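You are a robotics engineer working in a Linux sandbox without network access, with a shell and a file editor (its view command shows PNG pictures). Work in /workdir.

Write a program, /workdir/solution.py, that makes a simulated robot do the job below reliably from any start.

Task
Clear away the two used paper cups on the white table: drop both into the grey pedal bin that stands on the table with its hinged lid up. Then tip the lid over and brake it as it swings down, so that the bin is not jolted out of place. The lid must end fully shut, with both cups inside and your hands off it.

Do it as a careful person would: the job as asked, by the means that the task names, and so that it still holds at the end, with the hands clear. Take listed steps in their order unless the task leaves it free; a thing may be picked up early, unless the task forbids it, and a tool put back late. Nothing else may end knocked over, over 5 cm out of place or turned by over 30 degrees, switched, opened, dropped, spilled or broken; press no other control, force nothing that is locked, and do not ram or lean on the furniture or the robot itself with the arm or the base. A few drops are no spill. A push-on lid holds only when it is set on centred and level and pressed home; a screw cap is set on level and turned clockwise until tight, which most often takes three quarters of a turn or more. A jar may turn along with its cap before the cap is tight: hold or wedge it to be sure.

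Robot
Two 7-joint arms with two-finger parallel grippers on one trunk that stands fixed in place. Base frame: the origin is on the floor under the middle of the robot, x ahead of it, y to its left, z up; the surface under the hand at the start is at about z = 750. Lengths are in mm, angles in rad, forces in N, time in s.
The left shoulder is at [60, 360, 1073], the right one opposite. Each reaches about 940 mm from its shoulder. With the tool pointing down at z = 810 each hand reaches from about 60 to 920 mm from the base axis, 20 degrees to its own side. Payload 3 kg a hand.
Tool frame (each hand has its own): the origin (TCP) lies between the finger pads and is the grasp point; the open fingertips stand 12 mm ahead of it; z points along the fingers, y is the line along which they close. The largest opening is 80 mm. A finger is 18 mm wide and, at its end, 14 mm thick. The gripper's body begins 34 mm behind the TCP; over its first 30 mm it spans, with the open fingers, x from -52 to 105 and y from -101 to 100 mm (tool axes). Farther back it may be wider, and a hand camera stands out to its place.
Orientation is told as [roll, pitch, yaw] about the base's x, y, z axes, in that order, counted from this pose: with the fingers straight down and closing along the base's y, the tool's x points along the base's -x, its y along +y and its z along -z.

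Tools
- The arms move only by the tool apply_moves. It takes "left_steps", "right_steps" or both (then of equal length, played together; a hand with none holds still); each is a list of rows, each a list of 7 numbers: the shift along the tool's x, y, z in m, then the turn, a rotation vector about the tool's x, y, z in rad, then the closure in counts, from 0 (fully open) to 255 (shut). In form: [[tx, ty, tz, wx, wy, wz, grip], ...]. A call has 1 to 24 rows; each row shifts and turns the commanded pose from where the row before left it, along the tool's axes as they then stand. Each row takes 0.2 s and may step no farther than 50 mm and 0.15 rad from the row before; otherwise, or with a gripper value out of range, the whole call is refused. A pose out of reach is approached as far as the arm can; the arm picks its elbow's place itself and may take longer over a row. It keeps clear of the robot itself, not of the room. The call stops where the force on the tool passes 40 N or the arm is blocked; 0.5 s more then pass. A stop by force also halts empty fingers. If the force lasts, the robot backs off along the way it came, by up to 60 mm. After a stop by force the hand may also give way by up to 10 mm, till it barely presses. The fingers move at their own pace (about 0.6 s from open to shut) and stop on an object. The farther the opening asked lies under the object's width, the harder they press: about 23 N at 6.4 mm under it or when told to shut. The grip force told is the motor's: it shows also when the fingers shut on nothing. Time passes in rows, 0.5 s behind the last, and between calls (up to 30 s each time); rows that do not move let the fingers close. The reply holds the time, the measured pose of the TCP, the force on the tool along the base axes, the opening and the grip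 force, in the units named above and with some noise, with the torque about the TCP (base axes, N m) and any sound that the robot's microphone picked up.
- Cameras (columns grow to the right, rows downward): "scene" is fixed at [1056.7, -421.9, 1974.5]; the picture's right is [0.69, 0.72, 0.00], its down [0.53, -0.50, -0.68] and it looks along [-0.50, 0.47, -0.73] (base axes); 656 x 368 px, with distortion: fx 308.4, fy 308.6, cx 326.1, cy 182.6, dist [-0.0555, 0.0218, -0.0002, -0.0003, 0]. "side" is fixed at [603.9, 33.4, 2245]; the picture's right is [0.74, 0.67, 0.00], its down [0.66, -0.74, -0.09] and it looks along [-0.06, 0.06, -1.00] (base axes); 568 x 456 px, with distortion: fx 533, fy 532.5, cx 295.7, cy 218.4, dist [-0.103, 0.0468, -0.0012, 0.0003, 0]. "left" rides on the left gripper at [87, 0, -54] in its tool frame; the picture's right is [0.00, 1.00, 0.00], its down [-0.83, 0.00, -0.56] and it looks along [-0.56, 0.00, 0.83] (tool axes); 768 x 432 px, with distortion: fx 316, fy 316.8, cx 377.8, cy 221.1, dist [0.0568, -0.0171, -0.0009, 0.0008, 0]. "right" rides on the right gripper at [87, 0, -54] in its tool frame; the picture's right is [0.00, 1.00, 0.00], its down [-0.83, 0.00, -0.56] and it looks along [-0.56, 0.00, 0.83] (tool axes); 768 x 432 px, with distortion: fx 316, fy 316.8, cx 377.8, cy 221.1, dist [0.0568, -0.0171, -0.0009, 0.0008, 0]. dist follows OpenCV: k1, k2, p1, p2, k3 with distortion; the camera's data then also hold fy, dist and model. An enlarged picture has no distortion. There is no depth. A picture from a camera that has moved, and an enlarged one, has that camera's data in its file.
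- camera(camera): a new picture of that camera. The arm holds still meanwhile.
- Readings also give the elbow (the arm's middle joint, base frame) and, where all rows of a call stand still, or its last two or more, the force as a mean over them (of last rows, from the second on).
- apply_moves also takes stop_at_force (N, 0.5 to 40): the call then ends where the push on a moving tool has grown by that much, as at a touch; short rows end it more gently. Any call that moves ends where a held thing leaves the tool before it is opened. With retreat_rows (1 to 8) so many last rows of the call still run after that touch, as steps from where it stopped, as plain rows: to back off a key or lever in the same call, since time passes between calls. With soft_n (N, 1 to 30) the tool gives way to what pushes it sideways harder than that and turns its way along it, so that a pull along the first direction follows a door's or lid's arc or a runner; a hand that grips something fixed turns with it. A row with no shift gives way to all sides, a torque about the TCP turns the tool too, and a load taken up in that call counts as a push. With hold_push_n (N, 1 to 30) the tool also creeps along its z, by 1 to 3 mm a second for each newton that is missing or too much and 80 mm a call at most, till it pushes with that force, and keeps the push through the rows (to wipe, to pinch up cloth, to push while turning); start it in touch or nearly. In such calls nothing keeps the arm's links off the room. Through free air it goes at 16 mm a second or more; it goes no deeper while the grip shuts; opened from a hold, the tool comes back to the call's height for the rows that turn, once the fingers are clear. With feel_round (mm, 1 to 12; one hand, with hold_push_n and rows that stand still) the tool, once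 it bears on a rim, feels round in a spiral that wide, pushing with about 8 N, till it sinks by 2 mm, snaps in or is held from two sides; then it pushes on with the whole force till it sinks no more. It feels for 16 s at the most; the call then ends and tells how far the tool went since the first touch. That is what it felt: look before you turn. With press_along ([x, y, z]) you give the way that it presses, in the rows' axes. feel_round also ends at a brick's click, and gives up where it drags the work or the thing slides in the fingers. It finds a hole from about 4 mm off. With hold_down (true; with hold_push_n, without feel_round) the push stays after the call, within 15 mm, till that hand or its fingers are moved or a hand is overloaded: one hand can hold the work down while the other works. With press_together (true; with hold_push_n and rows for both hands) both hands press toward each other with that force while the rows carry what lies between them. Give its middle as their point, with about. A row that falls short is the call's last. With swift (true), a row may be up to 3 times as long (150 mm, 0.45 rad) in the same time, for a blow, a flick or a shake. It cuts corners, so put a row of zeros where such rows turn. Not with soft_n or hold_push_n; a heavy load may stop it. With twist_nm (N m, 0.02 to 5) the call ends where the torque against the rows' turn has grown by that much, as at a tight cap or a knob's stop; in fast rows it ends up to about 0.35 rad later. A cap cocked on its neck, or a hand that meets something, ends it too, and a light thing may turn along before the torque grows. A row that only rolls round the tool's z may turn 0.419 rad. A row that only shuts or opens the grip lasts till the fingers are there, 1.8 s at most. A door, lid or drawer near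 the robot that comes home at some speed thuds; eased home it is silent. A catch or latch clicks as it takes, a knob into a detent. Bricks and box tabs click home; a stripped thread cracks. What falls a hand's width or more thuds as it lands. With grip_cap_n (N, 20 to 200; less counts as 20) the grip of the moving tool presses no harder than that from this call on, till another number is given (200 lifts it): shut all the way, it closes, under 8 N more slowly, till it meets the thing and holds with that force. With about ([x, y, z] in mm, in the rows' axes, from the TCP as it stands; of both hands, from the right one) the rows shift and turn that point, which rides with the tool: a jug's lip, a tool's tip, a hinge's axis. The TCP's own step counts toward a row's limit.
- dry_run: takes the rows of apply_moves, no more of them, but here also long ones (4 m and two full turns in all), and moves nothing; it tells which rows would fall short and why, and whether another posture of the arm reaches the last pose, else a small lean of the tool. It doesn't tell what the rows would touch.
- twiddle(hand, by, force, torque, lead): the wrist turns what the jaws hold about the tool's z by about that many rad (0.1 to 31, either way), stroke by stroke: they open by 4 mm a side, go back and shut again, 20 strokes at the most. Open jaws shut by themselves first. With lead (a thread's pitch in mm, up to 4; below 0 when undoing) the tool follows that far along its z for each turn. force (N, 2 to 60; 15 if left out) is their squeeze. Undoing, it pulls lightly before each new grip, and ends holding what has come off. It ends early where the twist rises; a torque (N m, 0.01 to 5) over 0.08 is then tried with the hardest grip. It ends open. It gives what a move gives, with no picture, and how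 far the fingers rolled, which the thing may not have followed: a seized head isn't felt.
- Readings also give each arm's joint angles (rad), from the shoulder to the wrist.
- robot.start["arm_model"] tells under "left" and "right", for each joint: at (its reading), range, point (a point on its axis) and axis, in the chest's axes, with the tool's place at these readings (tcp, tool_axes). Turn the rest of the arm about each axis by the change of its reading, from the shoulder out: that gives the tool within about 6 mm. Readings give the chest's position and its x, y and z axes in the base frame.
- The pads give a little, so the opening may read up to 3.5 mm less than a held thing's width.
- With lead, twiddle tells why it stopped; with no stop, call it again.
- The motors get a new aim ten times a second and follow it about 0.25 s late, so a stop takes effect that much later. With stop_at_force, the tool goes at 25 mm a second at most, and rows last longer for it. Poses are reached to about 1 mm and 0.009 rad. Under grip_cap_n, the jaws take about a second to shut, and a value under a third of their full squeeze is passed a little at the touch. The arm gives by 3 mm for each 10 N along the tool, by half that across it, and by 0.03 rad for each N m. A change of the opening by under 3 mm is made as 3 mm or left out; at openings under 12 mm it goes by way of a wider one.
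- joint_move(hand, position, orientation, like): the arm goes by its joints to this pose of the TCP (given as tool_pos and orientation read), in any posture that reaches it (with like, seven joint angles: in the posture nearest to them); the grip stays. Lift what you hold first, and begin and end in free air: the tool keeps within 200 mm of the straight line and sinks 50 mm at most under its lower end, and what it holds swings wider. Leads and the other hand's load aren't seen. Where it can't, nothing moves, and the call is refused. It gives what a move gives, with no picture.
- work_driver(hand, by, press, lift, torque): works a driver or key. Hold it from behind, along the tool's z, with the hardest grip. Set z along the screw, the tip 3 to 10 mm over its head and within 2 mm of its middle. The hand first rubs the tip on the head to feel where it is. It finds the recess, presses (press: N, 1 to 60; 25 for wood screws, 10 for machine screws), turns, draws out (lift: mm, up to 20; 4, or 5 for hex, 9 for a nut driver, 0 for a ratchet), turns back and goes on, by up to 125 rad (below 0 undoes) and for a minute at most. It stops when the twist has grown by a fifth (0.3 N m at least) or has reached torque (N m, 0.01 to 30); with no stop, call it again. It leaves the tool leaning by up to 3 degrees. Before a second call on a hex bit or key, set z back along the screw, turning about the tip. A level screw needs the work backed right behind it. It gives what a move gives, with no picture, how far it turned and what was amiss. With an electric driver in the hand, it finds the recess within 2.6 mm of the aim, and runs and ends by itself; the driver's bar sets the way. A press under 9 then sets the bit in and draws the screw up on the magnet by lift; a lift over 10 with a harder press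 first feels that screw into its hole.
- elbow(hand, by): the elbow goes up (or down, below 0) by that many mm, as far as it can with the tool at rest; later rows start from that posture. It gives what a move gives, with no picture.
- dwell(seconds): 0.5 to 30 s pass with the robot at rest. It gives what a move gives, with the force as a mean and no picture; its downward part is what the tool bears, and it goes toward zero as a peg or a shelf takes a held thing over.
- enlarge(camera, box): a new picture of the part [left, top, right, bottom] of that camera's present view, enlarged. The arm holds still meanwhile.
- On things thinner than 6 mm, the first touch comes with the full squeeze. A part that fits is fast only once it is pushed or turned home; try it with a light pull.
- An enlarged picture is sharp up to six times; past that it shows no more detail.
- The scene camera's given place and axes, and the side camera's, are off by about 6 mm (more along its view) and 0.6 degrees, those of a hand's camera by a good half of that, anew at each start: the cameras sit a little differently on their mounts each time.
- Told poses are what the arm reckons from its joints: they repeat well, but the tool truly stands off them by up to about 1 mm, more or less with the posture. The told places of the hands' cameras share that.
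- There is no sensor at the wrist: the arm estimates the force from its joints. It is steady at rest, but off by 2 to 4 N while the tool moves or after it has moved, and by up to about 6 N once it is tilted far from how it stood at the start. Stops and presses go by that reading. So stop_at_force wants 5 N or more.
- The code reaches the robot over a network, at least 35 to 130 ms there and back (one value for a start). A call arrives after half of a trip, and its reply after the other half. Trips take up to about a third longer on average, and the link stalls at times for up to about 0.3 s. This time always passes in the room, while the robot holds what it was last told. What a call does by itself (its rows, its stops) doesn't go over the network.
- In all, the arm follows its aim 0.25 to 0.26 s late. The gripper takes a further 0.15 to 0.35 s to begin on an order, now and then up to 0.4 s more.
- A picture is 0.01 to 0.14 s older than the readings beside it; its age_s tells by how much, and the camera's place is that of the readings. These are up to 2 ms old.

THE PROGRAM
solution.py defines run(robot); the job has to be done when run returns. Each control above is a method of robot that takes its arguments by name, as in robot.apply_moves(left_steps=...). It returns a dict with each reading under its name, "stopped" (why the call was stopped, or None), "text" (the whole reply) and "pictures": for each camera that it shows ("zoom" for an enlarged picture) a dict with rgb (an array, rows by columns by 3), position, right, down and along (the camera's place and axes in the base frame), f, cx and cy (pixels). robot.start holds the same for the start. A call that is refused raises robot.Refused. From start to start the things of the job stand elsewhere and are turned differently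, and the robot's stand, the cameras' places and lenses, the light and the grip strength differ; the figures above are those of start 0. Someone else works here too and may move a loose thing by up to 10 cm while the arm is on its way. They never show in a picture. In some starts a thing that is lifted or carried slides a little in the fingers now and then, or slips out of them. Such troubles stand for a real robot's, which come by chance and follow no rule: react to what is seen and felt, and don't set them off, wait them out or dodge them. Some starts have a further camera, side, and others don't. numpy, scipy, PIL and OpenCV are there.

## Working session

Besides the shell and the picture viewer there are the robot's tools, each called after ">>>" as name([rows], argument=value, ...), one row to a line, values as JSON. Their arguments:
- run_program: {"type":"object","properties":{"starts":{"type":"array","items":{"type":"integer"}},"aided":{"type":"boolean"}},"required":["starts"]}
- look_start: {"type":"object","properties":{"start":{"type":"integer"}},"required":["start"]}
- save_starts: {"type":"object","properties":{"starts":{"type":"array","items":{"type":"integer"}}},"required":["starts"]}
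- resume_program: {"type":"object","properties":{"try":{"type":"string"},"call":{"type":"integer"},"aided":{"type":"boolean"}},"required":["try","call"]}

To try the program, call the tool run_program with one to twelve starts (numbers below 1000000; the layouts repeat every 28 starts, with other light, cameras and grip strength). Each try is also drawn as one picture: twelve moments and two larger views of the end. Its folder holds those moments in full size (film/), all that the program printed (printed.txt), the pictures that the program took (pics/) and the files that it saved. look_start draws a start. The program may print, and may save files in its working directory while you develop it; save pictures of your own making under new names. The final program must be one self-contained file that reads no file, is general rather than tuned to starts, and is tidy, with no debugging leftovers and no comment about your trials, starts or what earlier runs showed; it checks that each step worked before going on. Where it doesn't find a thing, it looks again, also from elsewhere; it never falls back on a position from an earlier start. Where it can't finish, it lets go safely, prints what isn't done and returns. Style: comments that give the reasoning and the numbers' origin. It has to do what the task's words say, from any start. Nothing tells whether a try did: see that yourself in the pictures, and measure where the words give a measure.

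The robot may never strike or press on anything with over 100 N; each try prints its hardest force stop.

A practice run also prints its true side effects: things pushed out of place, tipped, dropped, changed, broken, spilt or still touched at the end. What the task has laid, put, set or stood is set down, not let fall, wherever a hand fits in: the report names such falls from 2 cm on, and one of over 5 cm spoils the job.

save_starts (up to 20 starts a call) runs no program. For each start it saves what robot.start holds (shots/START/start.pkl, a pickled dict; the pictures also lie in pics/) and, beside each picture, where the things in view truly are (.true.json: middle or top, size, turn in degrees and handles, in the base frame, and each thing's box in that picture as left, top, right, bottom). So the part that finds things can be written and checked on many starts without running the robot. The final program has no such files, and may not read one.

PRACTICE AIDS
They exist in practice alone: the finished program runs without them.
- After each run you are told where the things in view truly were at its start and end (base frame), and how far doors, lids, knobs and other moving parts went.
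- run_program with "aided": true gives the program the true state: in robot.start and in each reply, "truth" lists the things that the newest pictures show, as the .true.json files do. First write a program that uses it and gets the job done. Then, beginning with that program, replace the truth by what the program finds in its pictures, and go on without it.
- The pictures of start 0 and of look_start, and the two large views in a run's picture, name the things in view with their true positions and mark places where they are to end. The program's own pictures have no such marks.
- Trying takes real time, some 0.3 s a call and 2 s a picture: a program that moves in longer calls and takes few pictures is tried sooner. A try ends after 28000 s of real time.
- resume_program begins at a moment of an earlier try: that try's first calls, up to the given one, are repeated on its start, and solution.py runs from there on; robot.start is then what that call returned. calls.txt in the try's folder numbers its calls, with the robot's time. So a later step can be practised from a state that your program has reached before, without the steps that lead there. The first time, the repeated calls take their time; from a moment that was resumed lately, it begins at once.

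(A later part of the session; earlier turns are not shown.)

```bash
cd /workdir && cat src/b_plan.py
```

```text
# ---------------------------------------------------------------------------- the room

class Room:
    """What the arms have to keep clear of."""

    # The robot's own frame, measured in the scene pictures: mast, head and the arms' feet.
    FRAME = np.array([[-165, 0, z, 45] for z in range(800, 1500, 70)] + [[-120, 0, 1560, 125]]
                     + [[x, y, z, 90] for y in (-360, 360)
                        for x, z in ((-10, 780), (60, 800), (60, 900), (60, 1000))], float)
    # Other things on the table are kept on a grid that covers all that the arms can reach. It
    # is 165 mm high: the tallest of them, a jar with a funnel, measures 142 mm.
    CELL, CORNER, CELLS = 15.0, np.array([150.0, -1350.0, TABLE_Z]), (64, 180, 12)

    def __init__(self, start):
        self.arms = {hand: Arm(start, hand) for hand in HANDS}
        self.joints = {}
        self.loads = dict.fromkeys(HANDS)  # the middle of a held cup, in the tool frame
        self.setbacks = {hand: [] for hand in HANDS}  # postures that the robot did not get to
        self.bin = None
        self.cups = []
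        self.clutter = np.full(self.CELLS, 500.0)  # distance to the nearest other thing

    def clutter_distance(self, points):
        cells = (points - self.CORNER) / self.CELL
        inside = np.clip(np.nan_to_num(cells), 0, np.array(self.CELLS) - 1)
        near = ndimage.map_coordinates(self.clutter, inside.reshape(-1, 3).T, order=1)
        return np.hypot(near.reshape(points.shape[:-1]), self.CELL * norm(cells - inside))

    def clearance(self, hand, q, gap=FULL_GAP, touching=None, lid=None):
        """The least room around the arm in each posture (NaN counts as none).

        touching: the cup or bin that the fingers, or what they hold, are meant to reach.
        lid: the lid's angle, where it is not as last seen.
        """
        arm, other = self.arms[hand], self.arms[HANDS[hand == "left"]]
        centres, radii = arm.spheres(q, gap), arm.radii.copy()
        links = arm.link_count
        if touching is not None:
            centres, radii = centres[..., :-4, :], radii[:-4]
        elif self.loads[hand] is not None:
            position, tool = arm.pose(q)
            held = position + tool @ self.loads[hand]
            centres = np.concatenate([centres, held[..., None, :]], -2)
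            radii = np.append(radii, CUP_BOUND)
        # The links get 15 mm more: joint_move meets a posture only to about 0.05 rad.
        radii[:links] += 15
        room = np.minimum(centres[..., 2] - TABLE_Z, self.clutter_distance(centres))
        if self.bin is not None:
            room = np.minimum(room, self.bin.body_distance(centres))
            room = np.minimum(room, self.bin.lid_distance(
                centres, self.bin.lid if lid is None else lid))
        for cup in self.cups:
            if cup is not touching:
                room = np.minimum(room, norm(centres - cup.middle) - CUP_BOUND)
        least = (room - radii).min(-1)

        # Against the robot itself the larger spheres are enough, with 25 mm to spare, so that
        # it never finds a reason to choose a way of its own.
        large = np.flatnonzero(radii > 30)[2:]
        rest = np.vstack([self.FRAME, np.c_[other.spheres(self.joints[other.hand], FULL_GAP),
                                            other.radii][other.radii > 30]])
        moving = centres[..., large, :]
        apart = np.sqrt(np.abs(dot(moving, moving)[..., None] - 2 * moving @ rest[:, :3].T
                               + dot(rest[:, :3], rest[:, :3]))) - rest[:, 3]
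        apart[..., 0, len(self.FRAME) - 8:len(self.FRAME)] = np.inf  # upper arm on its own foot
        least = np.minimum(least, (apart.min(-1) - radii[large]).min(-1) - 10)
        far = large[large >= links]
        folded = norm(centres[..., far, None, :] - centres[..., None, :5, :]) - radii[:5]
        least = np.minimum(least, (folded.min(-1) - radii[far]).min(-1) - 10)
        return np.nan_to_num(least, nan=-1000.0)

    def route(self, hand, goal, gap, allowed=None):
        """Postures to pass on a clear way from the present one to the goal, or None.

        The shortest way through random postures is checked leg by leg; legs that fail are
        struck out and the search is repeated.
        """
        arm, start = self.arms[hand], self.joints[hand]
        ends = np.array([start, goal])
        at_ends = self.clearance(hand, ends, gap)

        def clear(q):
            # 40 mm in the open; less only next to an end that has less itself.
            wanted = (at_ends - 3 + 50 * norm(q[:, None] - ends)).min(-1).clip(None, 40)
            good = self.clearance(hand, q, gap) >= wanted
            return good if allowed is None else good & allowed(*arm.pose(q))

        def leg(a, b):
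            return np.linspace(a, b, 2 + int(norm(b - a) / 0.04))

        if clear(leg(start, goal)).all():
            return [goal]
        rng = np.random.default_rng(0)
        for count in (500, 2500):
            q = start + times(rng.uniform(-0.2, 1.2, count).clip(0, 1), goal - start)
            q += times(rng.uniform(0.05, 0.8, count), rng.normal(size=(count, 7)))
            q = q[arm.slack(q) > 0.12]
            q = np.vstack([ends, q[clear(q)][:500]])
            # Legs count by their square, so that short ones, likelier to be clear, come first.
            cost = norm(q[:, None] - q) ** 2 + 0.2
            checked = set()
            for _ in range(250):
                before = dijkstra(cost, indices=1, return_predecessors=True)[1]
                way = [0]
                while way[-1] > 1 or len(way) == 1:
                    way.append(before[way[-1]])
                if way[-1] < 0:
                    break
                blocked = False
                for a, b in set(zip(way, way[1:])) - checked:
                    checked.add((a, b))
                    if not clear(leg(q[a], q[b])).all():
                        cost[a, b] = cost[b, a] = 0  # no leg
                        blocked = True
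                if not blocked:
                    way, short = list(q[way]), [start]
                    while len(way) > 1:
                        skip = next(i for i in range(len(way) - 1, 0, -1)
                                    if i == 1 or clear(leg(way[0], way[i])).all())
                        way = way[skip:]
                        short.append(way[0])
                    return short[1:]
        return None


# ---------------------------------------------------------------------------- planning

@dataclass
class Plan:
    """Poses for the tool to pass in straight rows, and the posture to begin them in."""
    hand: str
    posture: np.ndarray
    positions: np.ndarray
    tools: np.ndarray
    gaps: np.ndarray
    cost: float

    def shifted(self, old, new, angle):
        """The same, for a thing that stands at new instead of old, turned by the angle."""
        rotation = turn(UP, angle)
        return replace(self, positions=new + (self.positions - old) @ rotation.T,
                       tools=rotation @ self.tools)


def best_plans(room, hand, positions, tools, gaps, costs, clearance, least_room, ample_room=45.0):
    """Ranks ways (steps, ways, ...) of moving the tool, each with the postures it allows."""
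    arm = room.arms[hand]
    ends = [set(arm.postures(positions[i], tools[i], 24)[1]) for i in (len(positions) // 2, -1)]
    ways = np.array(sorted(ends[0] & ends[1]), int)
    q, index = arm.postures(positions[0, ways], tools[0, ways])
    way = ways[index]

    def posture_cost(q):
        # Away from the limits, and with the upper arm and forearm little twisted.
        return 6 * np.maximum(0.4 - arm.slack(q), 0) + 0.06 * (q[..., 2] ** 2 + q[..., 4] ** 2)

    # Reaching across to the other arm's side brings the arms close, and is done only at need.
    across = -positions[0, way, 1] * np.sign(arm.shoulder[1])
    fixed = costs[way] + 0.12 * norm(q - room.joints[hand]) + 0.006 * np.maximum(across - 100, 0)
    for posture in room.setbacks[hand]:
        fixed += 4 * np.exp(-norm(q - posture) ** 2 / 2)
    order = np.argsort(fixed + posture_cost(q))
    plans = []
    for batch in np.split(order, range(400, len(order), 400))[:30]:
        if len(plans) >= 40 and fixed[batch[0]] + posture_cost(q[batch[0]]) > min(
                p.cost for p in plans) - 0.3:
            break
        batch = batch[clearance(q[batch], 0, way[batch]) > least_room]
        if not len(batch):
            continue
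        path = arm.follow(q[batch], positions[:, way[batch]], tools[:, way[batch]])
        free = clearance(path, slice(None), way[batch]).min(0)
        jump = np.abs(np.diff(path, axis=0)).max((0, 2))
        cost = (fixed[batch] + posture_cost(path).max(0) + 2 * jump
                + 2 * np.maximum(ample_room - free, 0) / (ample_room - least_room))
        good = (free > least_room) & (arm.slack(path).min(0) > 0.1) & (jump < 0.45)
        plans += [Plan(hand, q[i], positions[:, way[i]], tools[:, way[i]], gaps[:, way[i]], c)
                  for i, c in zip(batch[good], cost[good])]
    return sorted(plans, key=lambda plan: plan.cost)


def cup_grips(cup):
    """Ways to hold a cup: positions, tool axes, the gap to come with, and costs."""
    if cup.stance == "upright":
        # The rim is only 8 mm narrower than the open jaws, so the wall is pinched instead,
        # 22 mm deep. With 50 mm of gap the inner finger goes down the cup's middle. A hand
        # that leans outward reaches farther; the light cup then tips into line with the jaws.
        heading, lean, sway, flip = grid(around(24), np.radians([0, 7, 20, 30, 38]),
                                         np.radians([0, -14, 14]), (1, -1))
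        out, across = level(heading), level(heading + np.pi / 2)
        down = -times(np.cos(lean), UP) - times(np.sin(lean), out)
        pointing = times(np.cos(sway), down) + times(np.sin(sway), across)
        depth = 22 - 20 * np.abs(sway)
        positions = (cup.middle + times(CUP_HEIGHT / 2 - depth, UP)
                     + times(CUP_RIM_RADIUS - 1 - depth * np.tan(CUP_TAPER), out))
        closing = times(flip, np.cross(down, across))
        costs = 3 * np.abs(lean - CUP_TAPER) + 2 * np.abs(sway)
        return positions, tool_axes(pointing, closing), 50.0, costs
    if cup.stance == "upturned":
        # Its foot is narrow enough to be taken between the jaws.
        heading, sway = grid(around(24), np.radians([0, -15, 15, -30, 30]))
        point, tilt, costs = cup.middle + 26 * UP, times(np.tan(sway), level(heading)), np.abs(sway)
        closing = level(heading + np.pi / 2)
    else:
        # Round its middle, as deep as the palm allows when it lies along the cup's sloping top.
        flip, sway, roll = grid((1, -1), np.radians([13, 3, 25, 38]), np.radians([0, -15, 15]))
        closing = times(flip, level(cup.heading + np.pi / 2))
        tilt = times(np.tan(sway), level(cup.heading)) + times(np.tan(roll), closing)
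        point, costs = cup.middle + 4 * UP, np.abs(sway - 2 * CUP_TAPER) + 2 * np.abs(roll)
    return np.tile(point, (len(tilt), 1)), tool_axes(tilt - UP, closing), FULL_GAP, 2 * costs


def pick_clearance(room, hand, cup, gap, path):
    """The fingers have to miss everything but this cup and the table under it."""
    tips = room.arms[hand].spheres(path, gap)[..., -4:, :]
    beside = np.minimum(room.clutter_distance(tips), room.bin.body_distance(tips)).min(-1)
    return np.minimum(room.clearance(hand, path, gap, touching=cup), beside - 5)


def plan_picks(room, hand, cup):
    """Along the fingers to the grip: from where the hand's camera sees all round the cup, by
    way of the middle step, where the fingertips are 12 mm short of it."""
    positions, tools, gap, costs = cup_grips(cup)
    back = np.array([110, 78, 46, 23, 0])
    positions = positions - back[:, None, None] * tools[..., 2]
    return best_plans(room, hand, positions, np.broadcast_to(tools, (len(back), *tools.shape)),
                      np.full(positions.shape[:2], gap), costs,
                      lambda path, *_: pick_clearance(room, hand, cup, gap, path), 10.0)


def load_after(plan, cup):
    """Where the cup's middle will be in the tool frame."""
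    load = (cup.middle - plan.positions[-1]) @ plan.tools[-1]
    if cup.stance == "upright":  # the pinch brings its wall into line with the jaws
        load[1:] = 30 * np.sign(load[1]), 24
    return load


def plan_drops(room, hand, load):
    """From above the bin down to where the cup's foot is in the mouth.

    The cup's middle stays within 45 mm of the bin's axis, so that even a tumbling cup passes
    15 mm inside the rim. A hand that leans away from its shoulder reaches farther.
    """
    toward = unit((room.bin.foot - room.arms[hand].shoulder) * [1, 1, 0])
    spin, lean, near, ahead, sink = grid(around(16), np.radians([0, 15, 30, 42, 55]), (0, 30, 45),
                                         (0, 25), (25, -5))
    tools = turn(np.cross(toward, UP), lean) @ turn(UP, spin) @ TOOL_DOWN
    shift = times(ahead, room.bin.front) - times(near, toward)
    shift *= np.minimum(1, 45 / np.maximum(norm(shift), 1))[:, None]
    middle = room.bin.foot * [1, 1, 0] + shift + times(BIN_TOP + CUP_HEIGHT / 2 - sink, UP)
    rise = np.linspace(sink + 50, 0, 3)
    positions = middle - tools @ load + times(rise, UP)
    costs = 1.5 * lean + 0.01 * norm(shift) + 0.6 * (sink < 0)
    return best_plans(room, hand, positions, np.broadcast_to(tools, (3, *tools.shape)),
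                      np.zeros(positions.shape[:2]), costs,
                      lambda path, *_: room.clearance(hand, path, touching=room.bin), 15.0)


# The swing of the lid, step by step: coming in, going round, and drawing back.
SWING_IN, SWING_ROUND, SWING_OUT = 4, 24, 3
SWING_PLAY = 20.0  # free travel of the lid between the fingers: well over the error of sight
TAB_ROOT = np.arcsin(TAB_HALF_WIDTH / LID_RADIUS)  # where the tab's side meets the disc
TAB_SIDE = TAB_END - HINGE_BACK - LID_RADIUS * np.cos(TAB_ROOT)  # the length of that side


def lid_edge(place):
    """The point of the lid's outline that lies this many mm from the middle of the tab's end."""
    down_side = np.abs(place) - TAB_HALF_WIDTH
    arc = TAB_ROOT + (down_side - TAB_SIDE) / LID_RADIUS
    on_disc = down_side > TAB_SIDE
    out = np.where(on_disc, HINGE_BACK + LID_RADIUS * np.cos(arc), TAB_END - down_side.clip(0))
    along = np.where(on_disc, LID_RADIUS * np.sin(arc), np.minimum(np.abs(place), TAB_HALF_WIDTH))
    return np.stack([out, np.sign(place) * along, 0 * out], -1)


def lid_hold(bin_, hold, done, back):
    """The tool's position, axes and gap, and the lid's angle, with the lid's edge in the jaws.

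    hold: the place on the outline; the slant from which the hand comes, in the lid's plane;
    its lean out of that plane toward the lid's top; and which finger is the upper one.
    done: the share of the swing that lies behind. back: how far the hand is drawn back.
    """
    place, slant, lean, flip = np.moveaxis(hold, -1, 0)
    edge = lid_edge(place)
    on_disc = np.clip((np.abs(place) - TAB_HALF_WIDTH) / TAB_SIDE, 0, 1)
    # The angle at which the lid rests on the lower finger. At both ends of the swing the lid
    # floats midway between the fingers.
    spare = SWING_PLAY / 2 / edge[..., 0]
    angle = (bin_.lid - spare) * (1 - done) - spare * done
    inward = -level(slant)
    pointing = times(np.cos(lean), inward) - times(np.sin(lean), UP)
    upper = times(np.cos(lean), UP) + times(np.sin(lean), inward)
    # The tab overhangs the bin by 21 mm. At the end the lower fingertip is 13 mm under it and
    # 8 mm off the bin (a little deeper at a corner); higher up it may go in by 5 mm more.
    overlap = 13 + 3 * np.abs(np.sin(slant)) + 5 * np.clip(angle / 0.4 - 0.6, 0, 1)
    # In the nook at the tab's root the finger's sides bear first, and the palm needs the room.
    overlap -= 9 * np.clip(1 - np.abs(np.abs(place) - TAB_HALF_WIDTH - TAB_SIDE) / TAB_SIDE, 0, 1)
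    rise = overlap * np.tan(np.abs(lean))
    # The upper fingertip stands over the dome, some 20 mm up, if the hand is on the disc or
    # leans over it.
    dome = np.maximum(on_disc * np.where(lean < 0, np.cos(lean) ** 4, 1), np.clip(lean / 0.5, 0, 1))
    underside = TAB_UNDERSIDE + on_disc * (LID_UNDERSIDE - TAB_UNDERSIDE)
    gaps = np.minimum((SWING_PLAY + TAB_TOP + 17 * dome - underside + rise) / np.cos(lean), FULL_GAP)
    tip = (edge + times(underside - rise * (lean > 0), UP)
           + times(overlap + gaps * np.maximum(-np.sin(lean), 0), inward))
    tcp = tip + times(gaps / 2, upper) - times(FINGERTIP + back, pointing)
    axes = bin_.lid_axes(angle)
    return (bin_.hinge + turned(axes, tcp), axes @ tool_axes(pointing, times(flip, upper)), gaps,
            np.clip(angle + spare * (1 - done), 0, None))


def plan_swings(room, hand):
    """Ways to lead the lid down.

    The swing ends on the tab, the only part under which a finger fits once the lid is shut.
    Where the raised tab is out of reach, it begins on the disc's edge and slides round.
    """
    def holds(places, slants, leans, done):
        place, slant, lean, flip = grid(places, np.radians(slants), np.radians(leans), (1, -1))
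        # On the tab a slanting hand takes the corner; on the disc it slants off the radius.
        edge = lid_edge(place)
        slant = slant + np.arctan2(edge[:, 1], edge[:, 0] - HINGE_BACK)
        place = np.where(place == 0, TAB_HALF_WIDTH * np.clip(slant / 0.7, -1, 1), place)
        hold = np.stack([place, slant, lean, flip], -1)
        positions, tools, _, angles = lid_hold(room.bin, hold, done, 0.0)
        q, index = room.arms[hand].postures(positions, tools, 24)
        free = room.clearance(hand, q, touching=room.bin, lid=angles[index])
        return hold[np.unique(index[free > 8])]

    slants = [0, -20, 20, -40, 40, -55, 55, -68, 68, -80, 80, -90, 90]
    first = np.vstack([holds([0], slants, [0, -15, 15, -28, 28, -40], 0.0),
                       holds([-200, -150, -100, 100, 150, 200], [0, -20, 20, -35, 35],
                             [0, -15, 15, -28, 28, -40], 0.0)])
    last = holds([0], slants, [0, 15, 28, 40], 1.0)
    i, j = grid(np.arange(len(first)), np.arange(len(last)))
    first, last = first[i], last[j]
    change = np.abs(last - first)
    slide = np.maximum(np.abs(first[:, 0]) - TAB_HALF_WIDTH, 0)
    costs = (0.3 * np.abs(first[:, 1]) + 0.6 * np.abs(last[:, 1]) + 0.6 * change[:, 1]
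             + 1.3 * np.abs(first[:, 2]) + 1.3 * last[:, 2] + 0.5 * (slide > 0) + 0.004 * slide)
    order = np.argsort(costs)
    order = order[((change[:, 3] == 0) & (change[:, 1] < 1.2))[order]][:500]
    if not len(order):
        return []
    first, last, costs = first[order], last[order], costs[order]

    done = np.concatenate([np.zeros(SWING_IN), np.linspace(0, 1, SWING_ROUND + 1)[1:],
                           np.ones(SWING_OUT)])[:, None]
    back = np.concatenate([np.linspace(66, 0, SWING_IN), np.zeros(SWING_ROUND),
                           np.linspace(0, 48, SWING_OUT + 1)[1:]])[:, None]
    hold = first + times(done, last - first)
    # The tab has to be reached while the lid is still 15 degrees open.
    hold[..., 0] = first[:, 0] + np.clip(done / 0.8, 0, 1) * (last[:, 0] - first[:, 0])
    positions, tools, gaps, angles = lid_hold(room.bin, hold, done, back)

    def clearance(path, steps, ways):
        return room.clearance(hand, path, touching=room.bin, lid=angles[steps, ways])

    return best_plans(room, hand, positions, tools, gaps, costs, clearance, 8.0, 24.0)


def plan_views(room, hand, eyes, target):
    """Poses that put the hand's camera at one of these places, looking at the target."""
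    index, roll = grid(np.arange(len(eyes)), around(8))
    along = unit(target - eyes[index])
    tools = (tool_axes(along, np.cross(along, [0.01, 0.0, 1.0])) @ turn(UP, roll)
             @ turn([0, 1, 0], CAMERA_PITCH))
    positions = eyes[index] - tools @ CAMERA_AT
    return best_plans(room, hand, np.stack([positions] * 2), np.stack([tools] * 2),
                      np.full((2, len(index)), FULL_GAP), 0.15 * index,
                      lambda path, *_: room.clearance(hand, path), 35.0, 60.0)
```

```bash
cd /workdir && cat src/c_see.py
```

```text
# ---------------------------------------------------------------------------- pictures

class View:
    """A picture with its camera, and with the robot's own parts that stood in its way."""

    def __init__(self, camera, picture, blockers):
        self.camera = camera
        self.told = (np.array(picture["position"], float),
                     np.array([picture[name] for name in ("right", "down", "along")], float))
        self.eye, self.axes = self.told
        self.focal = np.array([picture["f"], picture.get("fy", picture["f"])])
        self.centre = np.array([picture["cx"], picture["cy"]])
        self.lens = np.array(picture.get("dist", np.zeros(5)), float)
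        rgb = np.asarray(picture["rgb"], np.float32)
        self.size = np.array(rgb.shape[1::-1])
        # In logarithms, the light's strength and colour are mere offsets. The constant keeps
        # the grain in the blacks from growing.
        red, green, blue = np.moveaxis(np.log(rgb / np.percentile(rgb.mean(2), 90) + 0.06), -1, 0)
        self.grey = (red + green + blue) / 3
        # Colours are told as light, warmth and greenness.
        self.colour = np.stack([self.grey, red - blue, green - (red + blue) / 2], -1)

        # How far each fourth pixel sees before it meets one of the blocking spheres.
        rows, columns = np.mgrid[:self.size[1] + 4:4, :self.size[0] + 4:4]
        rays = self.rays(np.stack([columns, rows], -1)).astype(np.float32)
        self.depth = np.full(rows.shape, np.inf, np.float32)
        for *centre, radius in blockers:
            to = centre - self.eye
            along = rays @ to
            met = (along > 0) & (to @ to - along ** 2 < radius ** 2)
            self.depth[met] = np.minimum(self.depth[met], norm(to))

    def remount(self, error):
        """Allows for the camera's shift and turn on its mount, given in its own axes."""
        eye, axes = self.told
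        self.eye = eye + error[:3] @ axes
        self.axes = Rotation.from_rotvec(error[3:]).as_matrix().T @ axes

    def rays(self, pixels):
        matrix = np.array([[self.focal[0], 0, self.centre[0]], [0, self.focal[1], self.centre[1]],
                           [0, 0, 1]])
        flat = cv2.undistortPoints(pixels.reshape(-1, 1, 2).astype(float), matrix, self.lens)
        return unit(flat.reshape(pixels.shape) @ self.axes[:2] + self.axes[2])

    def project(self, points):
        """Pixels; far outside the picture for what lies beside or behind the camera."""
        local = (points - self.eye) @ self.axes.T
        x, y = np.moveaxis(local[..., :2] / np.maximum(local[..., 2:], 1e-3), -1, 0).clip(-9, 9)
        k1, k2, p1, p2, _ = self.lens
        square = np.minimum(x * x + y * y, 2.5)  # the lens's formula holds no farther out
        gain = 1 + k1 * square + k2 * square ** 2
        return self.centre + self.focal * np.stack(
            [x * gain + 2 * p1 * x * y + p2 * (square + 2 * x * x),
             y * gain + 2 * p2 * x * y + p1 * (square + 2 * y * y)], -1)

    def sees(self, points, bin_=None, margin=12.0):
        """Whether the points are in the picture, and hidden by neither robot nor bin."""
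        pixels = self.project(points)
        inside = ((pixels >= 1) & (pixels <= self.size - 2)).all(-1)
        column, row = np.moveaxis((pixels.clip(0, self.size - 1) / 4 + 0.5).astype(int), -1, 0)
        seen = inside & (norm(points - self.eye) < self.depth[row, column])
        return seen if bin_ is None else seen & ~bin_.hides(points, self.eye, margin)

    def ground(self, points):
        """Where the lines of sight through the points meet the table's plane."""
        rays = points - self.eye
        return self.eye + times((self.eye[2] - TABLE_Z) / np.maximum(-rays[..., 2], 1), rays)

    def pixel_size(self, points):
        """The mm that a pixel covers there."""
        return np.maximum((points - self.eye) @ self.axes[2], 1) / self.focal[0]


def sample(image, pixels):
    if image.ndim == 3:
        return np.stack([sample(plane, pixels) for plane in np.moveaxis(image, -1, 0)], -1)
    return ndimage.map_coordinates(image, np.moveaxis(pixels[..., ::-1], -1, 0), order=1,
                                   mode="nearest")


def plane(step, z):
    """A level grid over all that the arms could reach, and half a metre more."""
    x, y = np.meshgrid(np.arange(100, 1550, step), np.arange(-1450, 1450, step), indexing="ij")
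    return np.stack([x, y, np.full(x.shape, z)], -1)


# ---------------------------------------------------------------------------- seeing the bin

def ring(radius, z, count=48):
    return radius * level(around(count)) + z * UP


def box(*sides):
    return np.stack(grid(*sides), -1).astype(float)


# The bin's convex parts as clouds of points: the lid's in its own frame, the others from the
# bin's foot with x toward the pedal.
BIN_PARTS = {
    "mouth": ring(BIN_MOUTH_RADIUS, 344),
    "collar": np.vstack([ring(BIN_RADIUS, 337), ring(BIN_RADIUS, 344)]),
    "body": np.vstack([ring(121, 15), ring(121, 335)]),
    "base": np.vstack([ring(124.5, 0), ring(124.5, 14)]),
    "pedal": box((126, 174), (-42, 42), (33, 41)),
    "disc": np.vstack([ring(LID_RADIUS, LID_UNDERSIDE)] + [
        ring(LID_RADIUS * np.cos(a), LID_EDGE_TOP + LID_DOME * np.sin(a))
        for a in (0, 0.5, 0.9, 1.25)]) + [HINGE_BACK, 0, 0],
    "tab": box((240, TAB_END), (-TAB_HALF_WIDTH, TAB_HALF_WIDTH), (TAB_UNDERSIDE, TAB_TOP))}
ROUND_PARTS, LID_PARTS = ("mouth", "collar", "body", "base"), ("disc", "tab")


def outline(cloud, eye):
    """Points about 14 mm apart round a convex cloud's outline, and the way out of it."""
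    middle = cloud.mean(0)
    local = (cloud - eye) @ tool_axes(middle - eye, [0.1, 0.2, 0.3])
    flat = local[:, :2] / np.maximum(local[:, 2:], 1)
    corners = cloud[cv2.convexHull(flat.astype(np.float32), returnPoints=False)[:, 0]]
    sides = np.roll(corners, -1, 0) - corners
    ends = np.cumsum(norm(sides))
    way = np.arange(7, ends[-1], 14)
    i = np.searchsorted(ends, way)
    points = corners[i] + times(1 - (ends[i] - way) / norm(sides[i]), sides[i])
    outward = unit(np.cross(sides[i], points - eye))
    return points, times(np.sign(dot(outward, points - middle)), outward)


def bin_edges(bin_, view, parts):
    """The edges that the view should show: points, ways out, and the names of their parts."""
    outlines = []
    for part in parts:
        cloud = BIN_PARTS[part]
        outlines.append(outline(bin_.on_lid(cloud) if part in LID_PARTS
                                else bin_.foot + cloud @ turn(UP, bin_.heading).T, view.eye))
    points, outward = (np.vstack(column) for column in zip(*outlines))
    part = np.repeat(parts, [len(o[0]) for o in outlines])
    seen = view.sees(points) & np.where(part == "mouth", ~bin_.lid_hides(points, view.eye, 5.0),
                                        ~bin_.hides(points + 4 * outward, view.eye, -4.0))
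    # Where one part's outline runs into another part, there is no edge.
    height = points[:, 2] - TABLE_Z
    seen &= (part != "body") | ((height > 25) & (height < 325))
    seen &= (part != "tab") | (norm(points - bin_.on_lid([HINGE_BACK, 0, 0])) > LID_RADIUS + 6)
    return points[seen], outward[seen], part[seen]


def find_edges(view, points, outward, part, reach):
    """How far out from each point (mm) the picture has an edge, and how clear it is (0 to 1)."""
    pixel = view.pixel_size(points)
    step = np.maximum(0.5 * pixel, reach / 14)
    offsets = step[:, None] * np.arange(-18, 19)
    along = times(1.5 * pixel, unit(np.cross(outward, points - view.eye)))
    line = points[:, None] + offsets[..., None] * outward[:, None]
    profile = sum(sample(view.grey, view.project(line + s * along[:, None])) for s in (-1, 0, 1))
    rise = ndimage.gaussian_filter1d(profile, 1.2, axis=1, order=1) * 2
    # The grey parts may be lighter or darker than what is behind them; the black ones are darker.
    rise = np.where(np.isin(part, ("body", "disc"))[:, None], np.abs(rise), rise)
    left, middle, right = rise[:, :-2], rise[:, 1:-1], rise[:, 2:]
    offsets = offsets[:, 1:-1] + step[:, None] * (right - left) / np.maximum(
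        4 * middle - 2 * (left + right), 1e-6)
    clear = np.tanh(middle / 0.35) * ((middle > left) & (middle >= right) & (middle > 0.04))
    nearness = np.exp(-0.5 * (offsets / np.maximum(reach, pixel)[:, None]) ** 2)
    best = np.arange(len(points)), np.argmax(clear * nearness, 1)
    return np.where(clear[best] > 0, offsets[best], 0), (clear * nearness)[best]


def fit_bin(bin_, views, mounts, parts, reaches):
    """Moves the bin, and the cameras on their mounts, until the edges agree.

    Returns the bin, the cameras' errors, and how well the edges were found (0 to 1).
    """
    cameras = sorted({view.camera for view in views})
    # The errors to expect: 6 mm and 0.6 degrees in all, a good half of that at the hands.
    spread = np.concatenate([[100, 100, 1]] + [
        np.array([4, 4, 7, 0.007, 0.007, 0.007]) * (0.55 if camera in HANDS else 1)
        for camera in cameras])
    errors = np.array([mounts.get(camera, np.zeros(6)) for camera in cameras])
    for reach in reaches:
        rows, gaps, weights, clears = [], [], [], []
        for view in views:
            k = cameras.index(view.camera)
            view.remount(errors[k])
            points, outward, part = bin_edges(bin_, view, parts)
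            gap, clear = find_edges(view, points, outward, part, reach)
            row = np.zeros((len(points), len(spread)))
            row[:, :2] = outward[:, :2]
            row[:, 2] = np.cross(points - bin_.foot, outward)[:, 2]
            row[:, 3 + 6 * k:9 + 6 * k] = -np.c_[
                outward @ view.axes.T, np.cross(points - view.eye, outward) @ view.axes.T]
            rows.append(row)
            gaps.append(gap)
            clears.append(clear)
            # Neighbouring points err alike, so each counts as if it were off by 1.5 px and 2 mm.
            weights.append(clear / ((1.5 * view.pixel_size(points)) ** 2 + 4))
        rows, gaps, weights, clears = map(np.concatenate, (rows, gaps, weights, clears))
        prior = np.concatenate([np.zeros(3), -errors.ravel()]) / spread ** 2
        change = np.zeros(len(spread))
        for _ in range(4):
            trust = weights / (1 + (2 * (gaps - rows @ change) / reach) ** 2) ** 2
            change = np.linalg.solve(rows.T * trust @ rows + np.diag(spread ** -2.0),
                                     rows.T @ (trust * gaps) + prior)
        bin_ = replace(bin_, x=bin_.x + change[0], y=bin_.y + change[1],
                       heading=bin_.heading + change[2])
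        errors = errors + change[3:].reshape(-1, 6)
    return bin_, {**mounts, **dict(zip(cameras, errors))}, clears.sum() / max(len(clears), 60)


def edge_score(bin_, views, parts, reach):
    """The sum of the edges' clearness, less what chance gives in a cluttered room."""
    return sum((find_edges(view, *bin_edges(bin_, view, parts), reach)[1] - 0.25).sum()
               for view in views)


def find_bin(views, mounts):
    """Searches the whole room for the open bin. Returns what fit_bin does."""
    # The mouth is black (a tenth of white at most), and only at the bin's height do the views
    # agree on where that black disc is.
    points = plane(12.0, BIN_TOP)
    radius = 12.0 * np.hypot(*np.ogrid[-14:15, -14:15])
    disc, border = radius < BIN_MOUTH_RADIUS - 5, (radius > BIN_RADIUS + 10) & (radius < 170)
    kernel = disc / disc.sum() - border / border.sum()
    votes = 0
    for view in views:
        black = np.clip((np.log(0.3) - sample(view.grey, view.project(points))) / 0.4, 0, 1)
        votes = votes + cv2.filter2D(black * view.sees(points), -1, kernel).clip(0)
    x, y, _ = points[np.unravel_index(np.argmax(votes), votes.shape)]
    # Without its lid, which is yet to be found, the bin is alike all round.
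    bin_, mounts, _ = fit_bin(Bin(x, y, 0.0, -np.pi / 2), views, mounts, ROUND_PARTS, (20, 12, 8))
    bin_ = max((Bin(bin_.x, bin_.y, heading) for heading in around(72)),
               key=lambda b: edge_score(b, views, ("pedal", *LID_PARTS), 8.0))
    return fit_bin(bin_, views, mounts, tuple(BIN_PARTS), (10, 7, 5, 4, 4))


def lid_angle(bin_, views):
    return max(np.linspace(0, LID_OPEN, 48),
               key=lambda angle: edge_score(replace(bin_, lid=angle), views, LID_PARTS, 5.0))


def count_inside(bin_, view):
    """How many cups show against the bin's black floor, judged by their area."""
    x, y = np.mgrid[-105:106:3, -105:106:3]
    points = bin_.foot + np.stack([x, y, np.full(x.shape, BIN_FLOOR + CUP_FOOT_RADIUS)], -1)
    mouth = view.eye + (points - view.eye) * (view.eye[2] - BIN_TOP) / (view.eye[2] - points[0, 0, 2])
    seen = view.sees(points) & (np.hypot(x, y) < 105) & (bin_.body_distance(mouth - 50 * UP) < -18)
    if not seen.any():
        return 0
    light = sample(cv2.GaussianBlur(view.grey, (0, 0), 1.5), view.project(points))
    pale = seen & (light > np.percentile(light[seen], 25) + 0.25)
    pale = ndimage.binary_fill_holes(ndimage.binary_closing(pale, iterations=2))
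    # Opening takes away the pedal's lever, 15 mm wide. One cup covers 4000 to 5300 square mm.
    area = 9 * ndimage.binary_opening(pale, iterations=4).sum()
    return int(area > 1800) + int(area > 6500)


# ---------------------------------------------------------------------------- seeing the table

def bare_table(view, bin_):
    """Which pixels look like the bare table: as pale as the top round the bin, and smooth."""
    points = bin_.foot + np.vstack([ring(radius, 0) for radius in range(180, 700, 60)])
    colours = sample(view.colour, view.project(points[view.sees(points, bin_)]))
    if len(colours) < 20:
        colours = view.colour.reshape(-1, 3)
    pale = colours[colours[:, 0] >= np.percentile(colours[:, 0], 85) - 0.2]
    light, warm, green = np.moveaxis(
        cv2.GaussianBlur(view.colour, (0, 0), 1.0) - np.median(pale, 0), -1, 0)
    rough = np.hypot(*np.gradient(light))
    # Shadows take up to a third of the light, and fade in over several pixels.
    return (light > -0.45) & (np.hypot(warm, 2 * green) < 0.16) & (rough < 0.05)


def find_table(views, bin_):
    """The outline of the top on which the bin stands."""
    points = plane(Room.CELL, TABLE_Z)
    seen = np.array([view.sees(points, bin_) for view in views])
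    bare = np.array([sample(bare_table(view, bin_) * 1.0, view.project(points)) for view in views])
    # Walls and cupboards are pale too, but the other views see floor where they seem to be.
    top = ndimage.binary_opening((bare * seen).sum(0) > np.maximum(0.6 * seen.sum(0), 1.5),
                                 iterations=2)
    labels, _ = ndimage.label(top | (norm(points - bin_.foot) < 2 * BIN_RADIUS) & ~(
        ((1 - bare) * seen).sum(0) > 1.5))
    top &= labels == labels.flat[np.argmin(norm(points - bin_.foot))]
    corners = np.vstack([points[top], bin_.foot + ring(BIN_RADIUS, 0)])[:, :2]
    return cv2.boxPoints(cv2.minAreaRect(corners.astype(np.float32))).astype(float)


def on_table(table, points):
    """How far the points lie inside the table's outline, seen from above."""
    inward = unit((table.mean(0) - (table + np.roll(table, 1, 0)) / 2))
    return (points[..., :2] @ inward.T - dot(table, inward)).min(-1)


def map_clutter(views, bin_, cups, table):
    """The distance from each cell of the room's grid to the other things on the table.

    A cell is free if any view sees the bare table through it. What remains is somewhat larger
    than the things themselves, which errs on the safe side.
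    """
    cells = Room.CORNER + Room.CELL * np.moveaxis(np.indices(Room.CELLS), 0, -1)
    over = on_table(table, cells) > 0
    points = cells[over]
    free, count, sights = np.zeros(len(points), bool), 0, 0
    for view in views:
        rays, ground = unit(points - view.eye), view.ground(points)
        counts = view.sees(ground, bin_, 25.0) & (on_table(table, ground) > 15)
        for cup in cups:
            counts &= norm(np.cross(rays, cup.middle - view.eye)) > 70
        # Things are grown by two pixels, for the cameras' errors and to close glass outlines.
        bare = ndimage.binary_erosion(bare_table(view, bin_), iterations=2, border_value=1)
        free |= counts & (sample(bare * 1.0, view.project(points)) > 0.5)
        count, sights = count + counts, sights + times(counts, rays)
    maybe, sure = np.zeros((2, *Room.CELLS), bool)
    maybe[over] = ~free & (count > 0)
    sure[over] = ~free & (norm(sights) < np.cos(np.radians(17)) * count)
    # Where lines of sight cross well, close to a footprint, a cell is sure, and so is what bears
    # it, glass or not. Elsewhere, only what stands straight up from the table is taken.
    sure &= ndimage.binary_dilation(maybe[..., 0], iterations=3)[..., None]
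    taken = np.logical_or.accumulate(sure[..., ::-1], 2)[..., ::-1] | maybe & (
        np.logical_and.accumulate(ndimage.binary_dilation(maybe, np.ones((3, 3, 1))), 2))
    taken[0, 0, 0] = True  # so that there is always something to measure from
    return Room.CELL * ndimage.distance_transform_edt(~taken)


# ---------------------------------------------------------------------------- seeing the cups

def paint_cup(cup, eye, rays):
    """The colours that the rays would see, against the table's, and which of them meet the cup.

    The numbers are read from close pictures: white card, a brown sleeve from 15 to 65 mm with
    a dark stripe, and shade that deepens toward the table and toward the cup's floor.
    """
    slope = np.tan(CUP_TAPER)
    foot = CUP_FOOT_RADIUS / slope  # from the tip of the wall's cone
    start = eye - cup.middle + (CUP_HEIGHT / 2 + foot) * cup.axis
    rise, height = rays @ cup.axis, start @ cup.axis
    a, b, c = (product - (1 + slope ** 2) * axial for product, axial in (
        (1, rise ** 2), (rays @ start, rise * height), (start @ start, height ** 2)))
    root = np.sqrt(np.maximum(b * b - a * c, 0))
    with np.errstate(all="ignore"):
        far = np.stack([(-b - root) / a, (-b + root) / a, (foot - height) / rise])
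        up = height + far * rise - foot  # on the outside, the inside and the floor
        met = (up > 0) & (up < CUP_HEIGHT) & (root > 0)
        met[2] = a * far[2] ** 2 + 2 * b * far[2] + c < 0
    face = np.argmin(np.where(met, far, np.inf), 0)
    far, up = (np.take_along_axis(np.where(met, v, 0), face[None], 0)[0] for v in (far, up))
    inside = (face == 1) | (face == 2) & (rise < 0)
    band = np.digitize(np.abs(up - 40), (7.5, 25))
    shade = -0.55 * np.exp(-(eye[2] + far * rays[..., 2] - TABLE_Z).clip(0) / 35)
    light = np.where(inside, np.interp(up, (0, 20, 45, 80), (-1.15, -0.7, -0.3, 0.05)),
                     np.choose(band, (-0.72, -0.37, 0.05)) + shade)
    warm = np.where(inside, 0.1, np.choose(band, (0.15, 0.55, 0.07)))
    return np.stack([light, warm, 0 * warm], -1) * met.any(0)[..., None], met.any(0)


def match_cups(view, cups, bin_, table, reach, step):
    """How well the view fits each cup, and how much of it shows, at each shift along x and y.

    The cups stand at one place. The picture is laid out on the level plane through their middle.
    """
    shifts, middle = int(reach / step), cups[0].middle
    slant = np.abs(middle - view.eye)[:2] / max(view.eye[2] - middle[2], 1)
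    half = ((70 + 50 * slant.clip(0, 3)) / step).astype(int) + shifts
    x, y = np.mgrid[-half[0]:half[0] + 1, -half[1]:half[1] + 1] * step
    points = middle + np.stack([x, y, 0 * x], -1)
    seen, backed = view.sees(points, bin_), on_table(table, view.ground(points)) > 8
    if seen.mean() < 0.05:
        return np.zeros((len(cups), 2, 2 * shifts + 1, 2 * shifts + 1))
    seen = np.stack([seen & backed, seen & ~backed], -1).astype(np.float32)
    # Colour counts more than light, which shadows upset.
    weights = np.float32([1, 1.5, 2])
    picture = cv2.GaussianBlur(sample(view.colour, view.project(points)), (0, 0), 0.7) * weights
    rays = unit(points - view.eye)[shifts:-shifts, shifts:-shifts]
    blur = np.hypot(0.7, 0.8 * view.pixel_size(middle) / step)
    results = []
    for cup in cups:
        model, met = paint_cup(cup, view.eye, rays)
        model = cv2.GaussianBlur(model.astype(np.float32), (0, 0), blur) * weights
        # The cup's surroundings count too, but only where they are the table's top.
        near = np.stack([ndimage.distance_transform_edt(~met) * step < 20,
                         ndimage.binary_erosion(met)], -1).astype(np.float32)

        def total(of_picture, of_model):
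            return cv2.matchTemplate(seen * of_picture, near * of_model, cv2.TM_CCORR)

        # Twice the covariance over the sum of the variances: 1 for the same shape and contrast.
        count = total(1, 1) + 1e-3
        together = 0
        spread = (total(dot(picture, picture)[..., None], 1)
                  + total(1, dot(model, model)[..., None]) + 0.002 * count)
        for p, m in zip(np.split(picture, 3, -1), np.split(model, 3, -1)):
            sum_p, sum_m = total(p, 1), total(1, m)
            together += total(p, m) - sum_p * sum_m / count
            spread -= (sum_p ** 2 + sum_m ** 2) / count
        results.append([2 * together / np.maximum(spread, 0.002 * count),
                        np.clip(3 * count / near[..., 0].sum() - 0.8, 0, 1)])
    return np.array(results)


def fit_cup(views, cups, bin_, table, reach, step=4.0):
    """The one of these cups that fits the views best when moved by up to reach."""
    fits, shares = np.moveaxis([match_cups(view, cups, bin_, table, reach, step)
                                for view in views], 2, 0)
    scores = (fits * shares).sum(0) / np.maximum(shares.sum(0), 1)
    # A cup is upright unless it has fallen: the other stances have to fit clearly better.
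    scores -= np.array([0.05 * (cup.stance != "upright") for cup in cups])[:, None, None]
    best = np.unravel_index(np.argmax(scores), scores.shape)
    cup, (dx, dy) = cups[best[0]], (np.array(best[1:]) - int(reach / step)) * step
    return replace(cup, x=cup.x + dx, y=cup.y + dy, score=float(scores[best]))


def fit_any_cup(views, x, y, bin_, table, reach, step=4.0):
    """The best cup near a place, in whatever stance."""
    cups = [Cup(x, y), Cup(x, y, "upturned")] + [Cup(x, y, "lying", h) for h in around(12)]
    cup = fit_cup(views, cups, bin_, table, reach, 5.0)
    turns = np.radians(np.arange(-16, 17, 4)) if cup.stance == "lying" else [0]
    return fit_cup(views, [replace(cup, heading=cup.heading + t) for t in turns], bin_, table,
                   12.0, step)


def find_cups(views, bin_, table):
    """What looks most like a cup on the table, best first."""
    # Spots of a cup's size that are darker or browner than their surroundings are tried.
    points = plane(8.0, TABLE_Z + CUP_HEIGHT / 2)
    spots, count = 0, 0
    for view in views:
        seen = view.sees(points, bin_) & (on_table(table, view.ground(points)) > 0)
        light, warm, _ = np.moveaxis(sample(view.colour, view.project(points)), -1, 0)
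        near, wide = (ndimage.gaussian_filter((warm - light) * seen, s)
                      / (ndimage.gaussian_filter(1.0 * seen, s) + 1e-6) for s in (2.5, 7))
        spots, count = spots + (near - wide).clip(0, 0.3) * seen, count + seen
    spots = ndimage.gaussian_filter(spots / np.maximum(count, 1.5), 1.5)
    peaks = (spots == ndimage.maximum_filter(spots, 9)) & (spots > 0.04)
    peaks &= bin_.body_distance(points) > CUP_FOOT_RADIUS
    found = []
    for cup in sorted((fit_any_cup(views, x, y, bin_, table, 35.0) for x, y, _ in points[peaks]),
                      key=lambda c: -c.score):
        if all(cup.away(other) > 2 * CUP_FOOT_RADIUS for other in found):
            found.append(cup)
    return found
```

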